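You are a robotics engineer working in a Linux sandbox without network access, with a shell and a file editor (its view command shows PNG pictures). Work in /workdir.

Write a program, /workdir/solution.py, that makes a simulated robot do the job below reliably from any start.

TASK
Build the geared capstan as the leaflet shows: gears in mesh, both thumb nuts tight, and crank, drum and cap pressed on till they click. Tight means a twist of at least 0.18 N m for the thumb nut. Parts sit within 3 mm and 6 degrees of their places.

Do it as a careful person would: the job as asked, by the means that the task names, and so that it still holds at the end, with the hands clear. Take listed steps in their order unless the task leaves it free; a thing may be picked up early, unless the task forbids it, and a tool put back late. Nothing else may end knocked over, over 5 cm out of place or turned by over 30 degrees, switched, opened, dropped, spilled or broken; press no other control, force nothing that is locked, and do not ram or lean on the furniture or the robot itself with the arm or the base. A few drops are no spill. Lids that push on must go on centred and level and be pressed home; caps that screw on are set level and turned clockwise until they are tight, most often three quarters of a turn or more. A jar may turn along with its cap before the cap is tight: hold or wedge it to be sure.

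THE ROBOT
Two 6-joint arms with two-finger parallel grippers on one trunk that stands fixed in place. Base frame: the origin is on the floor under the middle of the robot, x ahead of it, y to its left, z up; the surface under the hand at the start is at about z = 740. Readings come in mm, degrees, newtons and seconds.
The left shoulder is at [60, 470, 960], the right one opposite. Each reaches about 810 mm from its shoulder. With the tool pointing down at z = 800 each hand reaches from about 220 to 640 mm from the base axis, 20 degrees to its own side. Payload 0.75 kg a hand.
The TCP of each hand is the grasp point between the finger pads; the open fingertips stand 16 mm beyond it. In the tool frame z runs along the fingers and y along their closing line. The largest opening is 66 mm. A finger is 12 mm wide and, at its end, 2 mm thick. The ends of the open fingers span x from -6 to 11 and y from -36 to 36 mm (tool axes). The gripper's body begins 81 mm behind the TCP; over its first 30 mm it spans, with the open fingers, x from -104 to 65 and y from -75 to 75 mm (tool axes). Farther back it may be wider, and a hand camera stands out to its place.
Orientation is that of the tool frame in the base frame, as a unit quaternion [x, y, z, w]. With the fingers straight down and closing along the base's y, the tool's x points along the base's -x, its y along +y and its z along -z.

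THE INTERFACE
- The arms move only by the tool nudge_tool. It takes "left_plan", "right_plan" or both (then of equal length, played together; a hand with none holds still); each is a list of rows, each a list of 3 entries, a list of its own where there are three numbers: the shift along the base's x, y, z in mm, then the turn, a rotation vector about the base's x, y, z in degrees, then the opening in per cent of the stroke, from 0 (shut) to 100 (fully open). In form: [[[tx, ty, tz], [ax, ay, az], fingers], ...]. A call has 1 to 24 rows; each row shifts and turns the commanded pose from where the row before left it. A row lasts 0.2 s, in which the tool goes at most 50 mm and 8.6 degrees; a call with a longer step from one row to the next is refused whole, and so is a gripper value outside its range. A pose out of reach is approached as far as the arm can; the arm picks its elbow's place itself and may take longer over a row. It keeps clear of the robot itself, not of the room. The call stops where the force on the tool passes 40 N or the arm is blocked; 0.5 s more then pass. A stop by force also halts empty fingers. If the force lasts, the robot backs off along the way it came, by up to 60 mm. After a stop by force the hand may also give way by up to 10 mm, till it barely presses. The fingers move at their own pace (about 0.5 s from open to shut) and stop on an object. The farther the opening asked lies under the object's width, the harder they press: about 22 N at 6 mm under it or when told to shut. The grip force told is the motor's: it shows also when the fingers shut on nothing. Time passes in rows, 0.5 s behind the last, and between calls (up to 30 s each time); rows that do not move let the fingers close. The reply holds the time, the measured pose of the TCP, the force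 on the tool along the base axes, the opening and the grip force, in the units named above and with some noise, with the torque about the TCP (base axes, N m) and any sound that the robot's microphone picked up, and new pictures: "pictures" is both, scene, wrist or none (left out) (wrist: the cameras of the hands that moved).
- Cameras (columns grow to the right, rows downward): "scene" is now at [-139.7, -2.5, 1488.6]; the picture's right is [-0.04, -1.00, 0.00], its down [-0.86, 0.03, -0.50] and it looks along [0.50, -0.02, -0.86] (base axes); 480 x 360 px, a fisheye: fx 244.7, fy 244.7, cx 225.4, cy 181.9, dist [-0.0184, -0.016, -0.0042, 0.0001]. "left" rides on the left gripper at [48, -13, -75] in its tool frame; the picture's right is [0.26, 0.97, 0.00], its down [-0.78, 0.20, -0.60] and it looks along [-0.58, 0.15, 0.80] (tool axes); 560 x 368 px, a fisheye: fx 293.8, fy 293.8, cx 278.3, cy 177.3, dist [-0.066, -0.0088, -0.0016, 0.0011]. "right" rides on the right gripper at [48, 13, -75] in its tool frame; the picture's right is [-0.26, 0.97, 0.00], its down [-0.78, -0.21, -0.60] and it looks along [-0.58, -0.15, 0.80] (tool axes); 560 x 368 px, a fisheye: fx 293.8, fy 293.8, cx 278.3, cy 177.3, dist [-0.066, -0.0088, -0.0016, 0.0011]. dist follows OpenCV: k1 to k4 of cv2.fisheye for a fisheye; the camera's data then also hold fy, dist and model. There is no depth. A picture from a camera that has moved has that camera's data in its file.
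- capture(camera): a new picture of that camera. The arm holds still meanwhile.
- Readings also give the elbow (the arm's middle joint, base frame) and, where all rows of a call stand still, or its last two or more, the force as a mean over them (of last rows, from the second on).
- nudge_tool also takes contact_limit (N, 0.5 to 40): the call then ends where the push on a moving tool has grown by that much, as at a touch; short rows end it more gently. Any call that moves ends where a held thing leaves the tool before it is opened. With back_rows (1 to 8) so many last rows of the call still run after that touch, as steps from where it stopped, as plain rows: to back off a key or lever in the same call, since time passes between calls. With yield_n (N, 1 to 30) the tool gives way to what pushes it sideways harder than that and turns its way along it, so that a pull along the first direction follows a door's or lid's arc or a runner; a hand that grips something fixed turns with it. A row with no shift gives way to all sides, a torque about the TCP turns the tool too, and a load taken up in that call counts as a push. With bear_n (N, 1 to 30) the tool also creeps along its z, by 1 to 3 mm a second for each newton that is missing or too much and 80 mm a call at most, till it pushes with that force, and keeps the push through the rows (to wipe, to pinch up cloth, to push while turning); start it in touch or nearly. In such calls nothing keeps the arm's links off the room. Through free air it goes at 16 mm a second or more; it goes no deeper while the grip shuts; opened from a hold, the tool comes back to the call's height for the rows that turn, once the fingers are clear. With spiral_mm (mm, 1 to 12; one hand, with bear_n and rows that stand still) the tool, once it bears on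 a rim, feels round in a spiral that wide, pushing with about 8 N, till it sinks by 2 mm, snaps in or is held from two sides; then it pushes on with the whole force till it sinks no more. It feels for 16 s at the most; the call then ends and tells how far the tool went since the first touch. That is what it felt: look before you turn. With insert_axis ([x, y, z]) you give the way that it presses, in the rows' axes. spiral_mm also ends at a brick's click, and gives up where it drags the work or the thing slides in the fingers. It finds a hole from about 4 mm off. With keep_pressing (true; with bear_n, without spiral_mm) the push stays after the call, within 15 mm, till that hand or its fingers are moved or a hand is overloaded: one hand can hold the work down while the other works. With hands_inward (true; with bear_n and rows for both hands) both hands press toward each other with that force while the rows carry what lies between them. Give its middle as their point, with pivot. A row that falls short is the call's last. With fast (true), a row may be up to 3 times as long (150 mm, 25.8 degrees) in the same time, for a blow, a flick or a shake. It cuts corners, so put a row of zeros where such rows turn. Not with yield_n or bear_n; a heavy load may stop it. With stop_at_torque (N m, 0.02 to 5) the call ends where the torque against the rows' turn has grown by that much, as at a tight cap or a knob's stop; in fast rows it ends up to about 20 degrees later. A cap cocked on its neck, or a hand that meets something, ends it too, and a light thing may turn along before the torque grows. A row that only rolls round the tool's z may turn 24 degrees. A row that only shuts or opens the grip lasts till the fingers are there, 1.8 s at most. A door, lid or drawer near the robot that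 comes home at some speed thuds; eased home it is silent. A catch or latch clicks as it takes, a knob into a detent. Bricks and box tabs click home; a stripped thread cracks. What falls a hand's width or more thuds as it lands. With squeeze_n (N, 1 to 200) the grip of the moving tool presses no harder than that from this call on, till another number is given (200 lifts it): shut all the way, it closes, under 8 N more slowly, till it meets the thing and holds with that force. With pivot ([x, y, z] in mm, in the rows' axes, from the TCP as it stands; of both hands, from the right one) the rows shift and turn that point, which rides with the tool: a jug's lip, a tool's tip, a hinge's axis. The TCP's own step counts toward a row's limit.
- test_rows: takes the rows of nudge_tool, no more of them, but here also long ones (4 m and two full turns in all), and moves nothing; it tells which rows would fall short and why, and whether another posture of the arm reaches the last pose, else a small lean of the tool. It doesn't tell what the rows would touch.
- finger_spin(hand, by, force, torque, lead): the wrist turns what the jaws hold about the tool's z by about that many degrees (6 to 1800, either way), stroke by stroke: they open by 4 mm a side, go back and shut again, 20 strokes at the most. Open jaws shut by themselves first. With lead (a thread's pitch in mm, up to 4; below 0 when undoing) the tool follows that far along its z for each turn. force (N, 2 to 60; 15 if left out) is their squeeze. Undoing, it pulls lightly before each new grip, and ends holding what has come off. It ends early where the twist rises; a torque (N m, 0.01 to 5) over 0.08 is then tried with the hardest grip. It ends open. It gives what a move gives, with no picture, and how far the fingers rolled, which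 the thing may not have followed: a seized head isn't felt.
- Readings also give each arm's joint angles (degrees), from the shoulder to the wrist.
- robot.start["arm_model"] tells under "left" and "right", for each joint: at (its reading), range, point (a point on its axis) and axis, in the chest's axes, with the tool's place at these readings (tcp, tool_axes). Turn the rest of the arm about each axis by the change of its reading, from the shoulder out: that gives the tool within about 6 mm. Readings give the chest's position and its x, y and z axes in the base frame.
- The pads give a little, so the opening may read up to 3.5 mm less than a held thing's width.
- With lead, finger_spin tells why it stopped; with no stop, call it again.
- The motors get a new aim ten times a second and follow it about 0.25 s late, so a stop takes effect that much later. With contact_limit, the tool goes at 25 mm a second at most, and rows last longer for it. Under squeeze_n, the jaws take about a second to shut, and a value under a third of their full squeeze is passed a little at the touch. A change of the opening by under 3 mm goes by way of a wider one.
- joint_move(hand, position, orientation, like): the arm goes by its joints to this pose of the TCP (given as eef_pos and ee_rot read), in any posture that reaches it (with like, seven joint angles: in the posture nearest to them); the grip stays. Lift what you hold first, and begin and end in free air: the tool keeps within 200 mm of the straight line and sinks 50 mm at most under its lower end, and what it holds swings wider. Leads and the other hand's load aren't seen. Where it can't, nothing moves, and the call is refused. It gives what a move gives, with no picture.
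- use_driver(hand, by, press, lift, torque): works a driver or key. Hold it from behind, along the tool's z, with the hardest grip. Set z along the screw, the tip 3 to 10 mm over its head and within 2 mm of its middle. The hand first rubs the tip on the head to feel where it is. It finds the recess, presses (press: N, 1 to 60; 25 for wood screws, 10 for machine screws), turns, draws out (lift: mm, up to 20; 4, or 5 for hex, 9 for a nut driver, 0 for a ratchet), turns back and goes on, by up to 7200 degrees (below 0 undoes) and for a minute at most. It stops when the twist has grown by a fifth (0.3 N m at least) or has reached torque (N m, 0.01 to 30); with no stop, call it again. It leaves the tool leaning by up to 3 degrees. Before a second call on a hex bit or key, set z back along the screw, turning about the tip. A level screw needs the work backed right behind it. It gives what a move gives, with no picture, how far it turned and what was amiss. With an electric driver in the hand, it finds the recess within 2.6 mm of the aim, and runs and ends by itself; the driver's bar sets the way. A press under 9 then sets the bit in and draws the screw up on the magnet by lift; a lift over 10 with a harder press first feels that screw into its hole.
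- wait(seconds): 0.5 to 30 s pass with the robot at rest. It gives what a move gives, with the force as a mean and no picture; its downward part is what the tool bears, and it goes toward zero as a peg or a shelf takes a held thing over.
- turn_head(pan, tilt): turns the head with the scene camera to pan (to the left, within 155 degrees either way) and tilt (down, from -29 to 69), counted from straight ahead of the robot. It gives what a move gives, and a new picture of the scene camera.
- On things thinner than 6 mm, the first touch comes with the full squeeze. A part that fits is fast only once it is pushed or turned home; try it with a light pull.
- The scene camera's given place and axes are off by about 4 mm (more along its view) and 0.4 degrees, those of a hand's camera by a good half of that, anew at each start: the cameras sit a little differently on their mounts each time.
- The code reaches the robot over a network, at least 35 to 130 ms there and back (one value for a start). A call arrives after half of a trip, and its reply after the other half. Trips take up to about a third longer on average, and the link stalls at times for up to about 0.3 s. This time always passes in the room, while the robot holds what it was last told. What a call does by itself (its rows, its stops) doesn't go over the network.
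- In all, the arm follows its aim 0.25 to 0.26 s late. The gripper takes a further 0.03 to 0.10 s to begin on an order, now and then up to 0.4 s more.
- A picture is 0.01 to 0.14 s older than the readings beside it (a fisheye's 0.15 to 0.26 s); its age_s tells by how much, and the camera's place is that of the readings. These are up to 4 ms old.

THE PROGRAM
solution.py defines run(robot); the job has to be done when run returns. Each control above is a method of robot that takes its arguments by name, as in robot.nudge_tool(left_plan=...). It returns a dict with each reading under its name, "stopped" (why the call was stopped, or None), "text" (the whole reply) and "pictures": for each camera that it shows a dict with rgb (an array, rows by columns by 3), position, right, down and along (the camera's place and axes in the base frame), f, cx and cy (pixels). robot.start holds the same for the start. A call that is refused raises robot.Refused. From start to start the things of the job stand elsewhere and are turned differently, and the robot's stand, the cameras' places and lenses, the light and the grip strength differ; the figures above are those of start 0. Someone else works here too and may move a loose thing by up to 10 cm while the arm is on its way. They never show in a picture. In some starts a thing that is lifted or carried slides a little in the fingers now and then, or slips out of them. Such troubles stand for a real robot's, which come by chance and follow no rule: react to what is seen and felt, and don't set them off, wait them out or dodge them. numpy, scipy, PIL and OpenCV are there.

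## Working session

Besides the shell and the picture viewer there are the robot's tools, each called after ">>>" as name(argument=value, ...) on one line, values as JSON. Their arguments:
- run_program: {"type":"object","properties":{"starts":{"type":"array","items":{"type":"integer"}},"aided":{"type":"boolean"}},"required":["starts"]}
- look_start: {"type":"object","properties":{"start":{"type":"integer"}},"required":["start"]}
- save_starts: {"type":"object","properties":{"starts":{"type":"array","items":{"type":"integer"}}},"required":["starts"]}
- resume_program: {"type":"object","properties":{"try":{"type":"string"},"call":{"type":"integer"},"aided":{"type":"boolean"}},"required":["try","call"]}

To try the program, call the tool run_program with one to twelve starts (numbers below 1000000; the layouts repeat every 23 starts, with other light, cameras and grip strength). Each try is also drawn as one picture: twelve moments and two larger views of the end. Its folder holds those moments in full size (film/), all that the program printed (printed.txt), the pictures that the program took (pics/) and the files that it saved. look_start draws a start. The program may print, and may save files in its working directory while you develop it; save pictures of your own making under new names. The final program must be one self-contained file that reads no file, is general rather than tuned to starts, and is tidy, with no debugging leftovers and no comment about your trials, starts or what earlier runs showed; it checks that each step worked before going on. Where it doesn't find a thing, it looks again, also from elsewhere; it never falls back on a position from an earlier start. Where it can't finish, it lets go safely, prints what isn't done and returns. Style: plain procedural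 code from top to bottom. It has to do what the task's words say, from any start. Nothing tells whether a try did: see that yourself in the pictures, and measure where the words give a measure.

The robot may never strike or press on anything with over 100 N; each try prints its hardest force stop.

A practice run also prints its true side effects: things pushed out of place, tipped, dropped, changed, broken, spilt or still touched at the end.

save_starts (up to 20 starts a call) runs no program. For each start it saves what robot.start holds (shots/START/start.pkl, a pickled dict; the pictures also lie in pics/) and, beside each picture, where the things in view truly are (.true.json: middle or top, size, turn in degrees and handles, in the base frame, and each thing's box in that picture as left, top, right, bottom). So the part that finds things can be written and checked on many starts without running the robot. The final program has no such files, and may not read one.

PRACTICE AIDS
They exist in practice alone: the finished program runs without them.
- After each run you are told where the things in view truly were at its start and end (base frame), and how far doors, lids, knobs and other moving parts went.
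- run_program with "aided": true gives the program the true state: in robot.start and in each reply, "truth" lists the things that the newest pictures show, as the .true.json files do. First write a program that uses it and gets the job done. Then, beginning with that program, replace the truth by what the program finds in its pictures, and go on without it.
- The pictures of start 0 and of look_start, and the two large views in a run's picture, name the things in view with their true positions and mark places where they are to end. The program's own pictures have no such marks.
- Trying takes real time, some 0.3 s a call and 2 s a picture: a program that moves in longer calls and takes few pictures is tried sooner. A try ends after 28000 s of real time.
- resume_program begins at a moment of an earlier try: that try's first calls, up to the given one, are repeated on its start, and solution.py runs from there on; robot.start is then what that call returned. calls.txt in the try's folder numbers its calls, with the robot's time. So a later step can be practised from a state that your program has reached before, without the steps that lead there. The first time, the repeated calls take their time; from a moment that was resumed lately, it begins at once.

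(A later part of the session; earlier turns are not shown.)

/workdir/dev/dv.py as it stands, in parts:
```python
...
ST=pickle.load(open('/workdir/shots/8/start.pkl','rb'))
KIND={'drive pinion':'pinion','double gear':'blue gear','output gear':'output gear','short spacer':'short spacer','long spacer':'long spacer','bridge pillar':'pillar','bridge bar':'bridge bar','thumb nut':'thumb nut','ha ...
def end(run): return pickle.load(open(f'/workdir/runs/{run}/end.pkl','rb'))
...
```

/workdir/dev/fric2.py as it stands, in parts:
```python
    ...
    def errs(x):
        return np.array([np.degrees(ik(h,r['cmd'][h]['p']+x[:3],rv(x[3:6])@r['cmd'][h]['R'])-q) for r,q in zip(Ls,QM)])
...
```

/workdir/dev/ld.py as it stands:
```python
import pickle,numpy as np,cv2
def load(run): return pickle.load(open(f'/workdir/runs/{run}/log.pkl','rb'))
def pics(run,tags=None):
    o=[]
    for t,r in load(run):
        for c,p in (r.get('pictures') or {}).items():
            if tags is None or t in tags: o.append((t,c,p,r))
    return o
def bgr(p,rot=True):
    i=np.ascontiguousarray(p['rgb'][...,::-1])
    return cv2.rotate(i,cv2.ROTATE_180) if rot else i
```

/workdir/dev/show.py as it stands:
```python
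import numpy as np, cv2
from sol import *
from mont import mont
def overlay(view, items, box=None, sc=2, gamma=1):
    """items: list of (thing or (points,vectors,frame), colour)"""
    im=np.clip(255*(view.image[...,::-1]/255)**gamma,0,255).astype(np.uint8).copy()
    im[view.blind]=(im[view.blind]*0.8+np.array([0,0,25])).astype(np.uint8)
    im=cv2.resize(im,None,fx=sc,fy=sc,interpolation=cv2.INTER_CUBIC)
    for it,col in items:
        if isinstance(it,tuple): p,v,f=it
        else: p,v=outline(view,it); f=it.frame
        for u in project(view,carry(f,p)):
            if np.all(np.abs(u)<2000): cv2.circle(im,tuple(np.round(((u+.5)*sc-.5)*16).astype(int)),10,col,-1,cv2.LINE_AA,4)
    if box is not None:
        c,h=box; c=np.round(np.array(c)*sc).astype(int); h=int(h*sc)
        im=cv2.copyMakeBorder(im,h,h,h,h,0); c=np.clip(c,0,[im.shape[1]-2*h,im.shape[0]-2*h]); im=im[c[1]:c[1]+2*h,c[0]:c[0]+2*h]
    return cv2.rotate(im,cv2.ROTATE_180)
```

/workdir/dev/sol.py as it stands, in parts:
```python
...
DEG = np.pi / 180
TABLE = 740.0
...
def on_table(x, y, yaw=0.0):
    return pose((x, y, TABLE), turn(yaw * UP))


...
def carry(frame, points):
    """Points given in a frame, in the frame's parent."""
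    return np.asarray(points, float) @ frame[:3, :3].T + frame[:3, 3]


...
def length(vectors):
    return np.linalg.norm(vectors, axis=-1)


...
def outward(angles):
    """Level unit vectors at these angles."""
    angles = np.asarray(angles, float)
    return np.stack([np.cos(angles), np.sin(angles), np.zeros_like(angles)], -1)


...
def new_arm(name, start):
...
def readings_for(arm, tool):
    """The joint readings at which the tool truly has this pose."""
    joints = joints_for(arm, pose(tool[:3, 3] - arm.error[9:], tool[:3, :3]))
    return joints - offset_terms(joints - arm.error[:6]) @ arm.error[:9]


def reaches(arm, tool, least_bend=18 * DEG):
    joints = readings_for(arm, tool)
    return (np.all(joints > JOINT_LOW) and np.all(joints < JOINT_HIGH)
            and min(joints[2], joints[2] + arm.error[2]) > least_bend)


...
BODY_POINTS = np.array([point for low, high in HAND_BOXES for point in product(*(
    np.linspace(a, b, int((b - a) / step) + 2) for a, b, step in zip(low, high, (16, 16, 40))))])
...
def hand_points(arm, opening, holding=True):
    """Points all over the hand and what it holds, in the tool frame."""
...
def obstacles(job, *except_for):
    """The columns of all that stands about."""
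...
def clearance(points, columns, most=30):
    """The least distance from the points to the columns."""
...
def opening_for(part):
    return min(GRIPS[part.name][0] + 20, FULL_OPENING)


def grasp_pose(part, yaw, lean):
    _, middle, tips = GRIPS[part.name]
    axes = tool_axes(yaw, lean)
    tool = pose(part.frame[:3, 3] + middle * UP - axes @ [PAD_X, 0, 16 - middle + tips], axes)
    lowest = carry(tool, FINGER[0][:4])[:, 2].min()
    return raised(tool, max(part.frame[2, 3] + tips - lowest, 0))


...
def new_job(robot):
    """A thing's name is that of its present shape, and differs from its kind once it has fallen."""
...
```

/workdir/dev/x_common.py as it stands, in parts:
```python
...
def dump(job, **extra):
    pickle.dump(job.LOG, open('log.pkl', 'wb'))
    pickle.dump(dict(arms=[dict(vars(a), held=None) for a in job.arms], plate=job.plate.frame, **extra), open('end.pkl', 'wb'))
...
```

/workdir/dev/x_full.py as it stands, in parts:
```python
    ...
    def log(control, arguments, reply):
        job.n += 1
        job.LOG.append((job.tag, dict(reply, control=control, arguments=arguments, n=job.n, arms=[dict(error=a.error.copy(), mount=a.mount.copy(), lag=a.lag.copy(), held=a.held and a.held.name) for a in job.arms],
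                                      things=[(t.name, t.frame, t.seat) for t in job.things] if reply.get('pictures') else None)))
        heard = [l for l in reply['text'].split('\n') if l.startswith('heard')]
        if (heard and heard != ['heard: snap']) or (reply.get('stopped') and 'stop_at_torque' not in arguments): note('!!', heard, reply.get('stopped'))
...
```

```bash
cd /workdir; grep -n -A40 '===== cap' runs/051_start1386/notes.txt | cut -c1-220 | head -40; grep ' is cap' runs/051_start1386/notes.txt; echo; grep -n -B12 -A14 'slipped' runs/051_start1388/notes.txt | cut -c1-260 | head -60; cat dev/tr.py dev/pv.py dev/dv.py
```

```text
333:[760] ===== cap 1308.5
334-[760] checkpoint
335-[764] hover cap 0.73 0.66 [ 5.03 -2.78  1.42]
336-[764] SETBACK the right hand has no way to grip the cap
337-[768] plate 0.99 0.87 435.42 [-0.82  0.69  1.05  0.17  0.01  0.  ]
338-[768] SETBACK neither hand has a way to grip the cap
339-[770] plate 0.99 0.88 440.0 [ 0.38 -0.1   0.38 -0.01  0.07 -0.06]
340-[770] SETBACK neither hand has a way to grip the cap
341-[772] plate 0.98 0.85 437.64 [-0.25 -0.13  0.2   0.04  0.08  0.1 ]
342-[772] SETBACK neither hand has a way to grip the cap
343-[774] plate 0.99 0.88 440.47 [ 0.14 -0.01  0.42  0.04  0.03 -0.05]
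344-[774] SETBACK neither hand has a way to grip the cap
345-[776] plate 0.98 0.85 436.16 [-0.09 -0.13  0.33  0.    0.07  0.11]
346-[776] SETBACK neither hand has a way to grip the cap
347-[778] plate 0.99 0.89 439.39 [ 0.25 -0.25  0.29  0.16 -0.09 -0.07]
348-[778] SETBACK neither hand has a way to grip the cap
349-[780] plate 0.98 0.84 437.49 [-0.38  0.22  0.4   0.04  0.05  0.01]
350-[780] SETBACK neither hand has a way to grip the cap
351-[782] plate 0.98 0.85 443.52 [0.28 0.27 0.19 0.07 0.06 0.06]
352-[782] SETBACK neither hand has a way to grip the cap
353-[784] plate 0.98 0.86 439.48 [ 0.27 -0.32  0.27  0.09  0.   -0.08]
354-[784] SETBACK neither hand has a way to grip the cap
355-[784] TROUBLE neither hand has a way to grip the cap
[68] is cap 0.78 [656.32 -50.46]
[385] is cap 0.77 [654.38 -47.8 ]

227-[457] hover thumb nut 0.87 0.82 [2.77 3.2  0.15]
228-[463] rests thumb nut 0.83 0.65 [('upturned nut', 0.22, 0.06), ('nut on edge', 0.51, 0.21)]
229-[463] at grasp thumb nut 0.83 0.65 [ 0.75 -0.06  0.58] [-0.21  0.61  0.7   0.1   0.06 -0.15]
230-[464] width 24.7
231-[467] held thumb nut 0.78 [ 0.56 -0.01 -1.17  0.02 -1.58  0.03]
232-[469] set down thumb nut [311.29 -10.71 740.01] 0.14 1.5
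233-[475] rests thumb nut 0.91 0.84 [('upturned nut', 0.47, 0.45), ('nut on edge', 0.48, 0.19)]
234-[475] hover thumb nut 0.91 0.84 [-1.58 -0.52  0.08]
235-[484] rests thumb nut 0.78 0.74 [('upturned nut', 0.31, 0.23), ('nut on edge', 0.39, 0.16)]
236-[484] at grasp thumb nut 0.78 0.74 [-0.39 -0.55  0.04] [ 1.24 -0.68  0.5  -0.18  0.11  0.02]
237-[485] width 24.7
238-[487] !! ['heard: thud, thud'] stopped in row 19 (left hand): the held thing left the tool; the commanded pose is now the measured one
239:[487] SETBACK the thumb nut has slipped out of the fingers
240-[490] plate 1.0 0.95 413.81 [ 0.92  0.82 -0.16  0.11 -0.14 -0.24]
241-[492] plate 1.0 0.94 270.75 [ 0.45 -0.36 -0.16  0.08  0.03  0.05]
242-[492] on pin thumb nut 0.15 182.94 [-0.26  0.08 -2.79]
243-[492] on pin thumb nut 0.15 182.94 [-0.26  0.08 -2.79]
244-[492] views 50 [('left', array([300.,  33., 914.])), ('left', array([319., 116., 914.])), ('left', array([371.,   9., 918.]))]
245-[498] views 50 [('left', array([299.,  90., 914.]))]
246-[500] views 484 [('left', array([398.,  26., 920.])), ('left', array([288., 241., 914.])), ('left', array([414., -42., 943.])), ('left', array([283., 302., 914.])), ('left', array([267.,  -0., 914.])), ('left', array([351., -18., 917.]))]
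247-[512] is cap 0.77 [ 519.19 -103.29]
248-[512] is drum 0.72 [ 448.19 -134.3 ]
249-[512] is crank 0.62 [ 438.72 -243.73]
250-[512] views 484 [('left', array([513., 241., 914.])), ('left', array([488., 167., 914.]))]
251-[516] is cap 0.77 [ 519.19 -103.29]
252-[516] is drum 0.72 [ 448.19 -134.3 ]
253-[516] is crank 0.62 [ 438.72 -243.73]
import sys
from dv import *
run, a, b = sys.argv[1], int(sys.argv[2]), int(sys.argv[3]); names = sys.argv[4:]
arm = new_arm('left', ST); arms = [arm, new_arm('right', ST)]
for t, r in load(run):
    if a <= r['n'] <= b and 'clock' in r:
        k = int('right_plan' in r['arguments']); arm = arms[k]; s = arm.name
        arm.error = r['arms'][k]['error']; read_arm(arm, r); T = true_tool(arm)
        th = [(x['name'][:8], [int(v) for v in x['centre']], int(x['yaw']), int(x['tilt'])) for x in r.get('truth') or [] if any(n in x['name'] for n in names) and length(x['centre'][:2] - T[:2, 3]) < 220]
        ar = {k[0] if k.endswith('plan') else k[:4]: (len(v) if k.endswith('plan') else v) for k, v in r['arguments'].items()}
        print(r['n'], ' '.join(f'{k}{v}' for k, v in ar.items()), 'tips', carry(T, [2.5, 0, 16]).round(1), 'hd %.0f tl %.1f' % (heading_of(T) / DEG, 180 - tilt_of(T) / DEG), 'w', r[s + '_width'], 'F', np.round(r[s + '_wrist_force']).astype(int), *th, (r['stopped'] or '')[:30])
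import sys
from ld import *; from mont import mont
run = sys.argv[1]; ns = [int(a) for a in sys.argv[2:]]
P = [(r['n'], bgr(p, c != 'scene')) for t, c, p, r in pics(run) if r['n'] in ns]
mont([p for n, p in P], 3 if len(P) != 4 else 2, 1, labels=[n for n, p in P])
from show import *; from ld import *
import pickle,time
np.set_printoptions(precision=2,suppress=True,linewidth=170)
ST=pickle.load(open('/workdir/shots/8/start.pkl','rb'))
KIND={'drive pinion':'pinion','double gear':'blue gear','output gear':'output gear','short spacer':'short spacer','long spacer':'long spacer','bridge pillar':'pillar','bridge bar':'bridge bar','thumb nut':'thumb nut','hand crank':'crank','capstan drum':'drum','drum cap':'cap','capstan bedplate':'bedplate'}
def end(run): return pickle.load(open(f'/workdir/runs/{run}/end.pkl','rb'))
def views(run,test=lambda t:True,final=True):
    E=end(run) if final else None; out=[]
    for t,c,p,r in pics(run):
        if c=='scene' or not test(t): continue
        arm=new_arm(c,ST); a=(E['arms'] if final else r['arms'])[c=='right']; arm.error=a['error']; arm.mount=a['mount']; read_arm(arm,r)
        v=hand_view(arm,p); v.tag=t; v.reply=r; v.rgb=p['rgb']; out.append(v)
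    return out
```

```bash
cd /workdir/dev && python3 tr.py 051_start1388 483 492 nut; python3 - <<'EOF'
from dv import *
for t, r in load('051_start1388'):
    if r['n'] in (486, 487):
        print(r['n'], r['text'][:1500]); print(np.array([p[0]+p[1] for p in r['arguments']['left_plan']]).round(1))
EOF
grep -h -B1 'slipped' ../runs/*/notes.txt | grep '!!' | cut -c1-90 | sed 's/^\[[0-9]*\]//' | sort | uniq -c | sort -rn | head -40; cat slips.py | head -30
```

```text
483 l1 tips [310.6 -11.9 743. ] hd -20 tl 0.2 w 46.3 F [-7 13  3] ('thumb nu', [316, -11, 747], 33, 0) 
484 l1 pictwrist tips [310.9 -12.  743. ] hd -20 tl 0.2 w 46.3 F [-8 13  4] ('thumb nu', [316, -11, 747], 33, 0) 
485 l2 tips [312.  -12.9 742.9] hd -20 tl 0.2 w 24.7 F [-1  1  3] ('thumb nu', [317, -12, 747], 33, 0) 
486 l4 tips [311.2 -10.3 771.7] hd -20 tl 0.3 w 24.7 F [ 1  0 -5] ('thumb nu', [316, -9, 776], 34, 0) 
487 l19 tips [410.   13.8 863.8] hd -97 tl 0.9 w 0.0 F [-3  5 -3] ('thumb nu', [440, 215, 802], -111, 0) stopped in row 19 (left hand):
488 l2 tips [411.5  13.8 869.7] hd -97 tl 0.4 w 44.9 F [-10  11  -4] ('thumb nu', [440, 215, 802], -111, 0) 
489 l13 tips [386.6 116.7 877.5] hd -14 tl 0.4 w 65.8 F [  9 -10  -1] ('thumb nu', [440, 215, 802], -111, 0) 
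490 l1 pictwrist tips [386.7 116.8 877.6] hd -14 tl 0.5 w 65.8 F [ 10 -10  -2] ('thumb nu', [440, 215, 802], -111, 0) 
491 l14 tips [409.2  13.6 840.5] hd -97 tl 0.2 w 45.8 F [-14  18  -1] ('thumb nu', [440, 215, 802], -111, 0) 
492 l1 pictwrist tips [409.3  13.5 840.5] hd -97 tl 0.2 w 45.8 F [-12  16   0] 
486 clock: 843.4
left_eef_pos: [318.8, -10.5, 790.9]
left_ee_rot: [0.14, 0.99, -0.012, -0.016]
left_wrist_force: [0.9, -0.4, -5.3]
left_moment: [-0.16, -0.02, 0.03]
left_width: 24.7
left_grip_force: 33.0
left_joint angles: [60.9, 50.3, 0.0, 62.3, 2.5, 67.4, 43.7]
left_elbow: [191.1, 235.1, 1106.2]
right_eef_pos: [276.5, -444.2, 1029.6]
right_ee_rot: [0.002, 1.0, -0.004, 0.004]
right_wrist_force: [2.2, 1.4, 1.5]
right_moment: [0.02, -0.08, -0.05]
right_width: 37.4
right_grip_force: 0.1
right_joint angles: [7.3, -26.9, 0.0, 121.7, -0.6, 84.8, 7.5]
right_elbow: [-22.2, -480.0, 1254.9]
left joints allow a turn about the tool's z of: [220.0, -130.0]
chest position: [-0.1, -0.0, 960.0]
chest axes: [[1.0, 0.0, 0.0], [0.0, 1.0, 0.0], [0.0, 0.0, 1.0]]
head pan, tilt: [8.1, 55.1]
[[ 1.8 -3.3 23.5 -1.2 -0.7 -0. ]
 [-0.2  0.3  7.5 -0.   0.  -0. ]
 [-0.2  0.3  7.5 -0.   0.  -0. ]
 [-0.2  0.3  7.5 -0.   0.  -0. ]]
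487 clock: 847.7
left_eef_pos: [414.7, 13.5, 883.5]
left_ee_rot: [0.731, 0.681, -0.026, -0.005]
left_wrist_force: [-2.9, 5.3, -2.9]
left_moment: [-0.06, -0.03, -0.11]
left_width: 0.0
left_grip_force: 23.5
left_joint angles: [51.1, 54.6, 0.0, 35.8, 3.0, 90.0, -42.9]
left_elbow: [234.7, 253.1, 1085.0]
right_eef_pos: [276.4, -444.3, 1029.6]
right_ee_rot: [0.002, 1.0, -0.004, 0.004]
right_wrist_force: [-0.5, 0.2, 0.0]
right_moment: [0.0, 0.08, 0.0]
right_width: 37.4
right_grip_force: 0.0
right_joint angles: [7.3, -26.9, 0.0, 121.7, -0.6, 84.8, 7.5]
right_elbow: [-22.0, -480.1, 1254.1]
left joints allow a turn about the tool's z of: [130.0, -210.0]
chest position: [-0.1, -0.0, 960.0]
chest axes: [[1.0, 0.0, 0.0], [0.0, 1.0, 0.0], [0.0, 0.0, 1.0]]
head pan, tilt: [8.1, 55.1]
heard: thud, thud
stopped in row 19 (left hand): the held thing left the tool; the commanded pose is now the measured one
[[ -1.    1.5  20.1   0.1   0.1  -0.1]
 [ -0.6   0.9  20.5  -0.    0.   -0.1]
 [ -0.6   0.9  20.5  -0.    0.   -0.1]
 [ -0.6   0.9  20.5  -0.    0.   -0.1]
 [ -0.6   1.   20.5  -0.    0.   -0.1]
 [  7.9   1.6 -15.    1.1   0.5  -7.1]
 [  8.5   0.7   0.4  -0.2  -0.3  -6.5]
 [  8.5   1.    0.3  -0.2  -0.3  -6.5]
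 [  8.4   1.3   0.3  -0.2  -0.3  -6.5]
 [  8.4   1.6   0.2  -0.2  -0.3  -6.5]
 [  8.3   1.9   0.2  -0.2  -0.3  -6.5]
 [  8.2   2.1   0.1  -0.2  -0.3  -6.5]
 [  8.1   2.4   0.1  -0.2  -0.4  -6.5]
 [  8.    2.7   0.   -0.2  -0.4  -6.5]
 [  7.9   2.9  -0.   -0.2  -0.4  -6.5]
 [  7.8   3.2  -0.1  -0.2  -0.4  -6.5]
 [  7.7   3.4  -0.1  -0.2  -0.4  -6.5]
 [ -0.5   0.6 -22.    0.2   0.2   0.2]
 [  0.   -0.  -22.7   0.2   0.2   0.1]]
      3  !! [] stopped in row 8 (left hand): the held thing left the tool; the commanded pose
      2  !! [] stopped in row 9 (right hand): the held thing left the tool; the commanded pos
      1  !! [] stopped in row 4 (left hand): the held thing left the tool; the commanded pose
      1  !! [] stopped in row 3 (left hand): the held thing left the tool; the commanded pose
      1  !! [] stopped in row 12 (right hand): the held thing left the tool; the commanded po
      1  !! [] stopped in row 10 (left hand): the held thing left the tool; the commanded pos
      1  !! ['heard: thud, thud'] stopped in row 19 (left hand): the held thing left the tool
from dv import *
import glob, os, sys, collections
carries = collections.Counter()
for d in sorted(sum((glob.glob('/workdir/runs/' + p) for p in sys.argv[1:]), [])):
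    if not os.path.exists(d + '/log.pkl'): continue
    L = load(os.path.basename(d)); prev = [None, None]; t0 = [0, 0]; k = 0
    for i, (t, r) in enumerate(L):
        for a in (0, 1):
            h = r['arms'][a].get('held')
            if h and not prev[a]: carries[h] += 1; t0[a] = L[i - 1][1]['clock']; k += 1
            prev[a] = h
        if 'left the tool' in (r.get('stopped') or ''):
            a = int('right hand' in r['stopped']); s = ('left', 'right')[a]; h = prev[a]
            after = [x for t2, r2 in L[i:i + 12] for x in r2.get('truth') or [] if KIND.get(x['name']) == (h or '').replace('yellow', 'blue') and length(x['centre'][:2] - np.array(r[s + '_eef_pos'][:2])) < 150]
            print(os.path.basename(d), r['n'], 'carry', k, h, s, 'dt %.1f' % (r['clock'] - t0[a]), 'z', r[s + '_eef_pos'][2], 'grip', L[i - 1][1][s + '_grip_force'], r['stopped'][:18], r.get('heard'), [(x['centre'], x['tilt']) for x in after[-1:]])
print(carries)
```

View /workdir/runs/051_start1388/film.png

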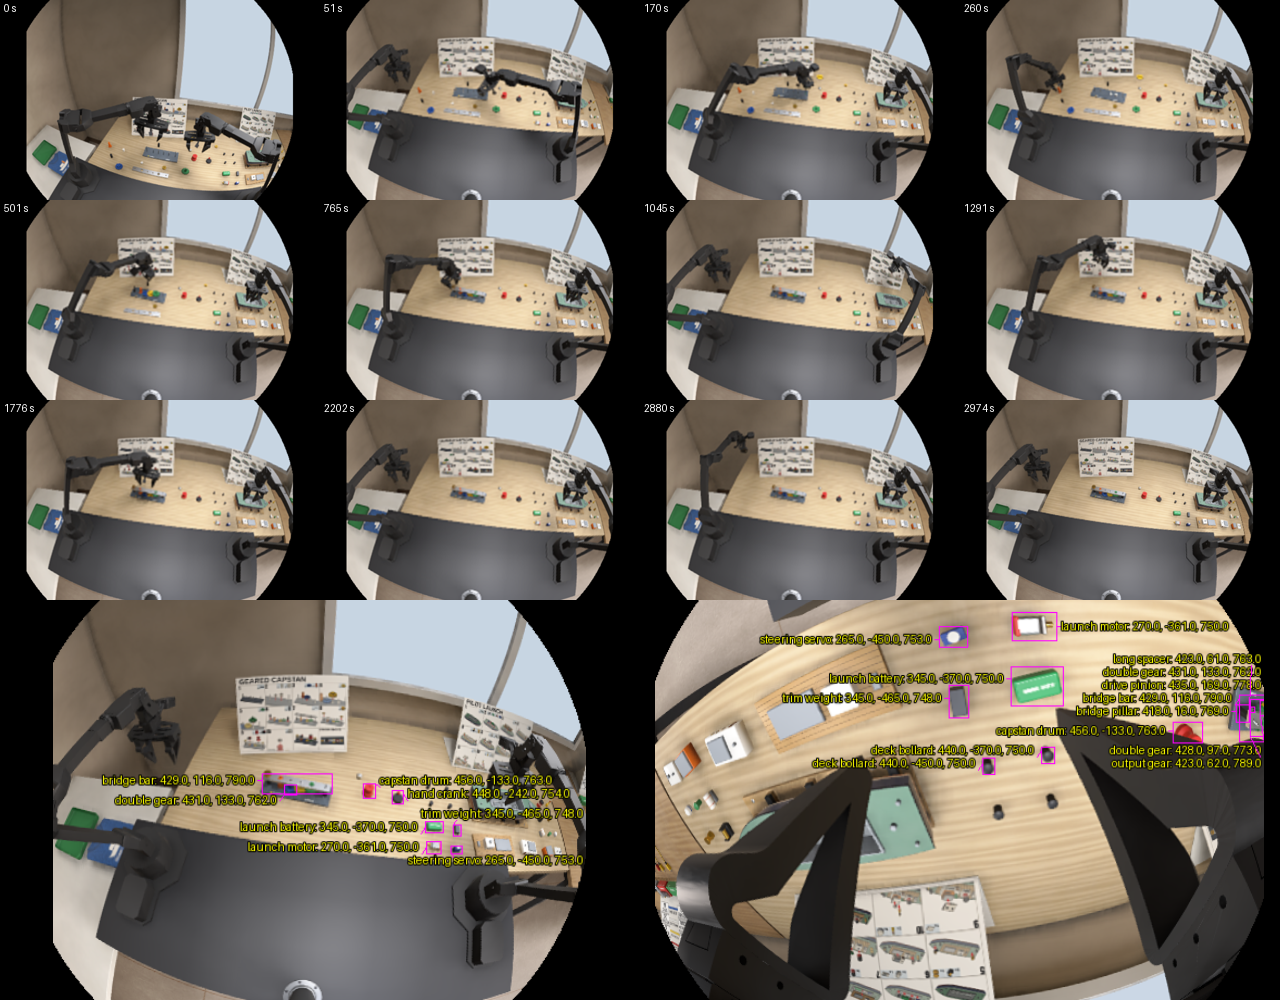

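```bash
cd /workdir/dev && python3 slips.py '03[3458]*' '049*' '05*' | cut -c1-260; grep -h 'slipped' ../runs/0{39,40,41}*/printed.txt | sort | uniq -c; python3 slides.py 2>/dev/null | tail -20
```

```text
033_start463 530 carry 14 thumb nut right dt 3.8 z 826.3 grip 21.9 stopped in row 9 ( None [([322.0, -158.0, 747.0], 180)]
033_start470 494 carry 15 thumb nut left dt 3.5 z 885.6 grip 30.8 stopped in row 8 ( None [([297.0, -18.0, 747.0], 0)]
033_start471 359 carry 14 thumb nut left dt 3.9 z 856.4 grip 21.3 stopped in row 10  None [([366.0, 63.0, 747.0], 180)]
034_start463 209 carry 9 nut on edge left dt 2.1 z 793.9 grip 21.7 stopped in row 4 ( None []
035_start478 510 carry 16 thumb nut right dt 4.7 z 819.9 grip 23.2 stopped in row 12  None [([417.0, -50.0, 747.0], 0)]
050_start1154 351 carry 13 thumb nut left dt 3.9 z 824.5 grip 32.7 stopped in row 8 ( None [([595.0, 30.0, 747.0], 0)]
051_start1385 341 carry 13 thumb nut left dt 2.6 z 821.8 grip 0.0 stopped in row 3 ( None [([371.0, 62.0, 747.0], 0)]
051_start1388 487 carry 14 thumb nut left dt 5.7 z 883.5 grip 33.0 stopped in row 19  thud, thud []
Counter({'thumb nut': 232, 'pillar': 147, 'output gear': 126, 'yellow gear': 125, 'drum': 114, 'crank': 113, 'cap': 105, 'blue gear': 84, 'pinion': 80, 'short spacer': 73, 'long spacer': 67, 'bridge bar': 62, 'nut on edge': 13, 'upturned nut': 12})
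      2 Setback: the bridge bar has slipped out of the fingers.
      3 Setback: the thumb nut has slipped out of the fingers.
```

```bash
cd /workdir/dev && ls ../runs/051_start1386/ | tr '\n' ' '; python3 tr.py 051_start1386 760 766 cap; cat > g1386.py <<'EOF'
from dv import *
import rp
S = pickle.load(open('/workdir/runs/051_start1386/state_760.pkl', 'rb'))
job = new_job(rp.FakeRobot); vars(job).update(S); job.note = print
arm = job.arms[1]; cap = job.parts[-1]
print('error', arm.error / np.r_[np.full(9, DEG), 1, 1, 1])
for shift in ((0, 0), (5, -2.8)):
    part = Record(name='cap', frame=on_table(*(cap.frame[:2, 3] + shift)))
    print(part.frame[:3, 3], length((part.frame[:3, 3] - arm.shoulder)[:2]))
    bearing = np.arctan2(*(part.frame[:3, 3] - arm.shoulder)[1::-1])
    cols, pts = obstacles(job, cap), hand_points(arm, opening_for(part), holding=False)
    for lean in np.arange(40, 73, 4):
        for yaw in (30, 35, 40):
            tool = grasp_pose(part, yaw * DEG, lean * DEG)
            print(lean, yaw, (readings_for(arm, tool) / DEG).round(1), reaches(arm, tool), 'body z %.1f' % (carry(tool, BODY_POINTS)[:, 2].min() - TABLE), 'fingers z %.1f' % (carry(tool, pts[:-len(BODY_POINTS)])[:, 2].min() - TABLE), 'room %.1f' % clearance(carry(tool, pts), cols))
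print(ST['arm_model']['right']['range'])
EOF
python3 g1386.py
```

```text
calls.txt end.pkl film film.png log.pkl notes.txt pics printed.txt solution.py state_105.pkl state_129.pkl state_152.pkl state_176.pkl state_216.pkl state_276.pkl state_298.pkl state_341.pkl state_368.pkl state_522.pkl state_68.pkl state_687.pkl state_725.pkl state_760.pkl state_81.pkl 760 l1 pictwrist tips [503.7 161.3 859.8] hd -105 tl 0.4 w 45.2 F [ 1  0 -7] ('capstan ', [502, 158, 820], 29, 0) ('capstan ', [516, 210, 775], -105, 0) 
761 l20 tips [ 268.9  441.5 1014. ] hd -0 tl 0.1 w 45.2 F [ 7 -3  4] 
762 r24 tips [656.6 -46.2 812.5] hd 40 tl 48.3 w 42.4 F [-3 -1  4] ('drum cap', [654, -54, 748], -131, 0) 
763 r1 tips [658.  -46.6 788.6] hd 40 tl 48.3 w 42.4 F [-14 -11   4] ('drum cap', [654, -54, 748], -131, 0) 
764 r1 pictwrist tips [659.1 -46.  789. ] hd 40 tl 48.5 w 42.4 F [-7 -6  3] ('drum cap', [654, -54, 748], -131, 0) 
765 r8 tips [656.3 -44.5 845.6] hd 40 tl 48.0 w 42.4 F [ 1  0 -7] ('drum cap', [654, -54, 748], -131, 0) 
766 r24 tips [ 268.5 -440.5 1013.6] hd -0 tl 0.2 w 42.4 F [5 2 3] 
error [-0.58 -0.26 -0.73  2.97  1.64  1.46  0.31  0.01 -0.05  0.76 -3.97  2.72]
[654.38 -47.8  740.  ] 729.0715295858178
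40 30 [ 37.5  86.   18.6 -10.5  35.    9.9] False body z 32.5 fingers z 1.5 room 30.0
40 35 [36.4 85.5 19.5 -3.9 34.  -0.1] False body z 32.5 fingers z 1.5 room 30.0
40 40 [ 35.3  85.8  19.    2.8  34.6 -10.2] False body z 32.5 fingers z 1.5 room 30.0
44 30 [ 37.7  82.2  28.3 -13.9  25.2  13.4] False body z 25.4 fingers z 1.5 room 30.0
44 35 [36.4 81.8 29.  -4.3 24.2  0.4] False body z 25.4 fingers z 1.5 room 30.0
44 40 [ 35.2  82.   28.6   5.5  24.8 -12.9] False body z 25.4 fingers z 1.5 room 30.0
48 30 [ 37.8  80.1  34.8 -19.9  17.1  19.4] True body z 18.1 fingers z 1.5 room 30.0
48 35 [36.4 79.8 35.4 -5.1 15.9  1.1] True body z 18.1 fingers z 1.5 room 30.0
48 40 [ 35.1  80.   35.1  10.2  16.6 -17.7] True body z 18.1 fingers z 1.5 room 30.0
52 30 [ 37.9  78.9  39.7 -32.5  10.2  32. ] False body z 10.7 fingers z 1.5 room 30.0
52 35 [36.5 78.6 40.3 -7.   8.2  3.1] False body z 10.7 fingers z 1.5 room 30.0
52 40 [ 35.   78.8  39.9  20.8   9.4 -28.3] False body z 10.7 fingers z 1.5 room 30.0
56 30 [ 38.   78.4  43.4 -66.4   5.3  66. ] False body z 3.3 fingers z 1.5 room 30.0
56 35 [ 36.5  78.1  44.  -18.9   1.1  15. ] False body z 3.3 fingers z 1.5 room 30.0
56 40 [ 34.9  78.3  43.7  55.7   3.9 -63.2] False body z 3.3 fingers z 1.5 room 30.0
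60 30 [ 38.1  78.4  46.2  57.5  -9.1 -57.9] False body z -4.1 fingers z 1.5 room 30.0
60 35 [ 36.5  78.1  46.8   7.4  -5.9 -11.4] False body z -4.1 fingers z 1.5 room 30.0
60 40 [ 34.8  78.3  46.5 -54.7  -8.   47.2] False body z -4.1 fingers z 1.5 room 30.0
64 30 [ 38.2  78.8  48.3  31.2 -13.9 -31.6] False body z -11.4 fingers z 1.5 room 30.0
64 35 [ 36.5  78.6  48.9   1.4 -12.4  -5.4] False body z -11.4 fingers z 1.5 room 30.0
64 40 [ 34.7  78.7  48.5 -29.8 -13.3  22.3] False body z -11.4 fingers z 1.5 room 30.0
68 30 [ 38.3  79.7  49.6  21.  -19.5 -21.5] False body z -18.8 fingers z 1.5 room 30.0
68 35 [ 36.5  79.4  50.2  -0.  -18.6  -3.9] False body z -18.8 fingers z 1.5 room 29.0
68 40 [ 34.7  79.6  49.9 -21.5 -19.1  14. ] False body z -18.8 fingers z 1.5 room 30.0
72 30 [ 38.4  80.9  50.3  16.  -25.1 -16.5] False body z -26.0 fingers z 1.2 room 30.0
72 35 [ 36.5  80.6  50.9  -0.7 -24.5  -3.3] False body z -26.0 fingers z 1.2 room 25.3
72 40 [ 34.6  80.8  50.6 -17.5 -24.8  10.1] False body z -26.0 fingers z 1.2 room 27.8
[659.38 -50.6  740.  ] 731.5447110997819
40 30 [37.  87.5 15.4 -9.7 36.5  8.8] False body z 32.5 fingers z 1.5 room 30.0
40 35 [35.9 87.  16.4 -3.3 35.6 -0.9] False body z 32.5 fingers z 1.5 room 30.0
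40 40 [ 34.8  87.4  15.6   3.1  36.3 -10.7] False body z 32.5 fingers z 1.5 room 30.0
44 30 [ 37.2  83.1  26.4 -12.8  26.1  12. ] False body z 25.4 fingers z 1.5 room 30.0
44 35 [35.9 82.8 27.1 -3.5 25.2 -0.8] False body z 25.4 fingers z 1.5 room 30.0
44 40 [ 34.7  83.   26.5   5.9  25.9 -13.6] False body z 25.4 fingers z 1.5 room 30.0
48 30 [ 37.3  80.8  33.3 -18.1  17.8  17.4] False body z 18.1 fingers z 1.5 room 30.0
48 35 [35.9 80.5 33.9 -3.8 16.7 -0.5] False body z 18.1 fingers z 1.5 room 30.0
48 40 [ 34.6  80.7  33.4  10.7  17.6 -18.5] False body z 18.1 fingers z 1.5 room 30.0
52 30 [ 37.4  79.5  38.4 -29.2  10.6  28.5] False body z 10.7 fingers z 1.5 room 30.0
52 35 [35.9 79.3 38.9 -4.5  8.9  0.2] False body z 10.7 fingers z 1.5 room 30.0
52 40 [ 34.5  79.5  38.5  21.1  10.3 -28.8] False body z 10.7 fingers z 1.5 room 30.0
56 30 [ 37.5  78.9  42.2 -60.2   5.2  59.4] False body z 3.3 fingers z 1.5 room 30.0
56 35 [35.9 78.7 42.7 -8.1  1.7  3.9] False body z 3.3 fingers z 1.5 room 30.0
56 40 [ 34.4  78.9  42.3  52.    4.7 -59.8] False body z 3.3 fingers z 1.5 room 30.0
60 30 [ 37.6  78.9  45.1  59.6  -8.4 -60.4] False body z -4.1 fingers z 1.5 room 30.0
60 35 [35.9 78.7 45.6  1.9 -5.2 -6.2] False body z -4.1 fingers z 1.5 room 30.0
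60 40 [ 34.3  78.8  45.2 -62.3  -8.   54.5] False body z -4.1 fingers z 1.5 room 30.0
64 30 [ 37.7  79.3  47.2  30.6 -13.2 -31.4] False body z -11.4 fingers z 1.5 room 30.0
64 35 [ 35.9  79.1  47.8  -1.1 -11.8  -3.1] False body z -11.4 fingers z 1.5 room 30.0
64 40 [ 34.2  79.3  47.3 -33.6 -12.9  25.8] False body z -11.4 fingers z 1.5 room 30.0
68 30 [ 37.8  80.1  48.6  20.1 -18.8 -20.9] False body z -18.8 fingers z 1.5 room 30.0
68 35 [ 35.9  79.9  49.1  -1.8 -18.   -2.5] False body z -18.8 fingers z 1.5 room 30.0
68 40 [ 34.1  80.1  48.7 -23.8 -18.7  16.1] False body z -18.8 fingers z 1.5 room 30.0
72 30 [ 37.8  81.3  49.3  15.1 -24.4 -15.9] False body z -26.0 fingers z 1.2 room 30.0
72 35 [ 36.   81.1  49.9  -2.  -23.9  -2.2] False body z -26.0 fingers z 1.2 room 27.4
72 40 [ 34.1  81.3  49.4 -19.2 -24.3  11.6] False body z -26.0 fingers z 1.2 room 29.4
[[-175.0, 175.0], [-104.0, 70.0], [0.0, 0.0], [2.0, 178.0], [-175.0, 175.0], [-105.0, 126.0], [-175.0, 175.0]]
```

```bash
cd /workdir/dev && cat lay.py | head -30; cat > reach1.py <<'EOF'
from dv import *
import glob, os, json
E = []; top = []
for d in sorted(glob.glob('/workdir/runs/0[345]*')):
    if not os.path.exists(d + '/end.pkl'): continue
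    e = pickle.load(open(d + '/end.pkl', 'rb'))
    E.append((int(d.split('start')[1]), [a['error'] for a in e['arms']]))
E = dict(E); errs = np.array([x for v in E.values() for x in v]); pickle.dump(E, open('errs.pkl', 'wb'))
print(len(errs), 'sd', (errs.std(axis=0) / np.r_[np.full(9, DEG), 1, 1, 1]).round(2)); print('min', (errs.min(axis=0) / np.r_[np.full(9, DEG), 1, 1, 1]).round(2)); print('max', (errs.max(axis=0) / np.r_[np.full(9, DEG), 1, 1, 1]).round(2))
R = []
for s, ee in E.items():
    for k, name in enumerate(('left', 'right')):
        arm = new_arm(name, ST); arm.error = ee[k]; b = -arm.side * 35 * DEG
        for r in np.arange(760, 680, -1):
            part = Record(name='cap', frame=on_table(*(arm.shoulder + r * outward(b))[:2]))
            if any(reaches(arm, grasp_pose(part, b + y * DEG, l * DEG)) and carry(grasp_pose(part, b + y * DEG, l * DEG), BODY_POINTS)[:, 2].min() > TABLE + 5 for l in np.arange(40, 57, 4) for y in (-3, 3)): break
        R.append(r)
print('cap reach percentiles', np.percentile(R, [0, 2, 10, 25, 50, 75, 100]))
EOF
python3 reach1.py; ls ../shots | tr '\n' ' '
```

```text
import json,glob,pickle
from dv import *
def layout(s):
    T=[]
    for c in ('scene','left','right'):
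        for t in json.load(open(f'/workdir/shots/{s}/pics/000_{c}.true.json'))['things']:
            if not any(u['name']==t['name'] and u['centre']==t['centre'] for u in T): T.append(t)
    return T
if __name__=='__main__':
  for s in range(23):
    T=layout(s); pl=[t for t in T if 'bedplate' in t['name']]; lf=[t for t in T if 'capstan leaflet' in t['name']]
    P=[t for t in T if t['name'] in KIND and 'bedplate' not in t['name']]
    d=[(min(np.hypot(t['centre'][0]-60,t['centre'][1]-y) for y in (470,-470)),t['name'].split()[-1][:5]) for t in P]
    b=[t for t in T if t['name']=='bridge bar']
    print(s,len(P),pl and pl[0]['centre'][:2],'leaf',lf and (lf[0]['centre'][:2],lf[0]['yaw']),'bar',b and (b[0]['centre'][:2],b[0]['yaw']),[(int(a),n) for a,n in sorted(d)[::-1] if a>640])
114 sd [0.79 0.45 0.42 2.22 1.36 2.27 0.17 0.07 0.07 2.31 2.23 1.27]
min [-1.71 -2.13 -0.73 -5.27 -2.49 -4.88  0.09 -0.17 -0.16 -5.29 -3.97 -4.79]
max [2.14 0.01 1.59 3.91 2.73 5.57 0.83 0.18 0.09 6.46 6.91 2.72]
cap reach percentiles [729. 729. 731. 732. 734. 736. 744.]
0 1 10 11 12 13 14 15 16 17 18 19 2 20 21 22 23 24 25 3 4 46 47 5 6 7 8 9 
```

```bash
cd /workdir/dev && cat > reach2.py <<'EOF'
from dv import *
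import glob, os
seen = {}; mx = []
for d in sorted(glob.glob('/workdir/runs/0[345]*')):
    if not os.path.exists(d + '/log.pkl'): continue
    s = int(d.split('start')[1])
    if s % 23 in seen and s % 23 not in (6, 21, 11, 19): continue
    L = load(os.path.basename(d))
    a = np.array([[r['left_joint angles'][1], r['right_joint angles'][1]] for t, r in L if 'left_joint angles' in r]); mx.append((a.max(), os.path.basename(d)))
    T = []
    for t, r in L:
        if t != 'ready': break
        for x in r.get('truth') or []:
            if x['name'] in KIND and x['name'] != 'capstan bedplate' and not any(u['name'] == x['name'] and length(np.subtract(u['centre'], x['centre'])) < 30 for u in T): T.append(x)
    if T: seen[s % 23] = sorted([(round(min(np.hypot(x['centre'][0] - 60, x['centre'][1] - y) for y in (470, -470))), KIND[x['name']]) for x in T])[::-1][:3]
for k in sorted(seen, key=lambda k: -seen[k][0][0]): print(k, seen[k])
print(sorted(mx)[::-1][:8])
EOF
python3 reach2.py
```

```text
6 [(725, 'cap'), (721, 'crank'), (688, 'thumb nut')]
21 [(721, 'blue gear'), (620, 'thumb nut'), (612, 'thumb nut')]
11 [(710, 'blue gear'), (611, 'blue gear'), (596, 'thumb nut')]
14 [(709, 'crank'), (583, 'blue gear'), (561, 'blue gear')]
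4 [(696, 'thumb nut'), (609, 'pillar'), (588, 'drum')]
8 [(689, 'blue gear'), (594, 'cap'), (570, 'pillar')]
0 [(685, 'output gear'), (678, 'crank'), (638, 'blue gear')]
19 [(683, 'pinion'), (574, 'pillar'), (573, 'pillar')]
2 [(681, 'blue gear'), (636, 'output gear'), (603, 'blue gear')]
5 [(681, 'crank'), (679, 'output gear'), (636, 'thumb nut')]
18 [(679, 'blue gear'), (645, 'short spacer'), (626, 'output gear')]
12 [(676, 'cap'), (649, 'output gear'), (603, 'short spacer')]
9 [(665, 'pinion'), (620, 'output gear'), (609, 'pillar')]
1 [(664, 'drum'), (644, 'cap'), (619, 'blue gear')]
22 [(658, 'blue gear'), (612, 'thumb nut'), (583, 'pinion')]
13 [(657, 'thumb nut'), (620, 'pinion'), (600, 'crank')]
16 [(655, 'cap'), (619, 'crank'), (601, 'output gear')]
3 [(653, 'blue gear'), (604, 'output gear'), (568, 'crank')]
7 [(651, 'drum'), (634, 'output gear'), (602, 'thumb nut')]
15 [(648, 'thumb nut'), (636, 'thumb nut'), (595, 'output gear')]
20 [(638, 'thumb nut'), (611, 'output gear'), (527, 'cap')]
10 [(626, 'blue gear'), (624, 'drum'), (566, 'crank')]
17 [(599, 'pinion'), (563, 'drum'), (562, 'output gear')]
[(np.float64(70.7), '031_start246'), (np.float64(69.8), '050_start1169'), (np.float64(69.4), '049_start926'), (np.float64(69.4), '033_start466'), (np.float64(67.7), '031_start242'), (np.float64(66.9), '050_start1156'), (np.float64(65.9), '051_start1386'), (np.float64(65.1), '050_start1171')]
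```

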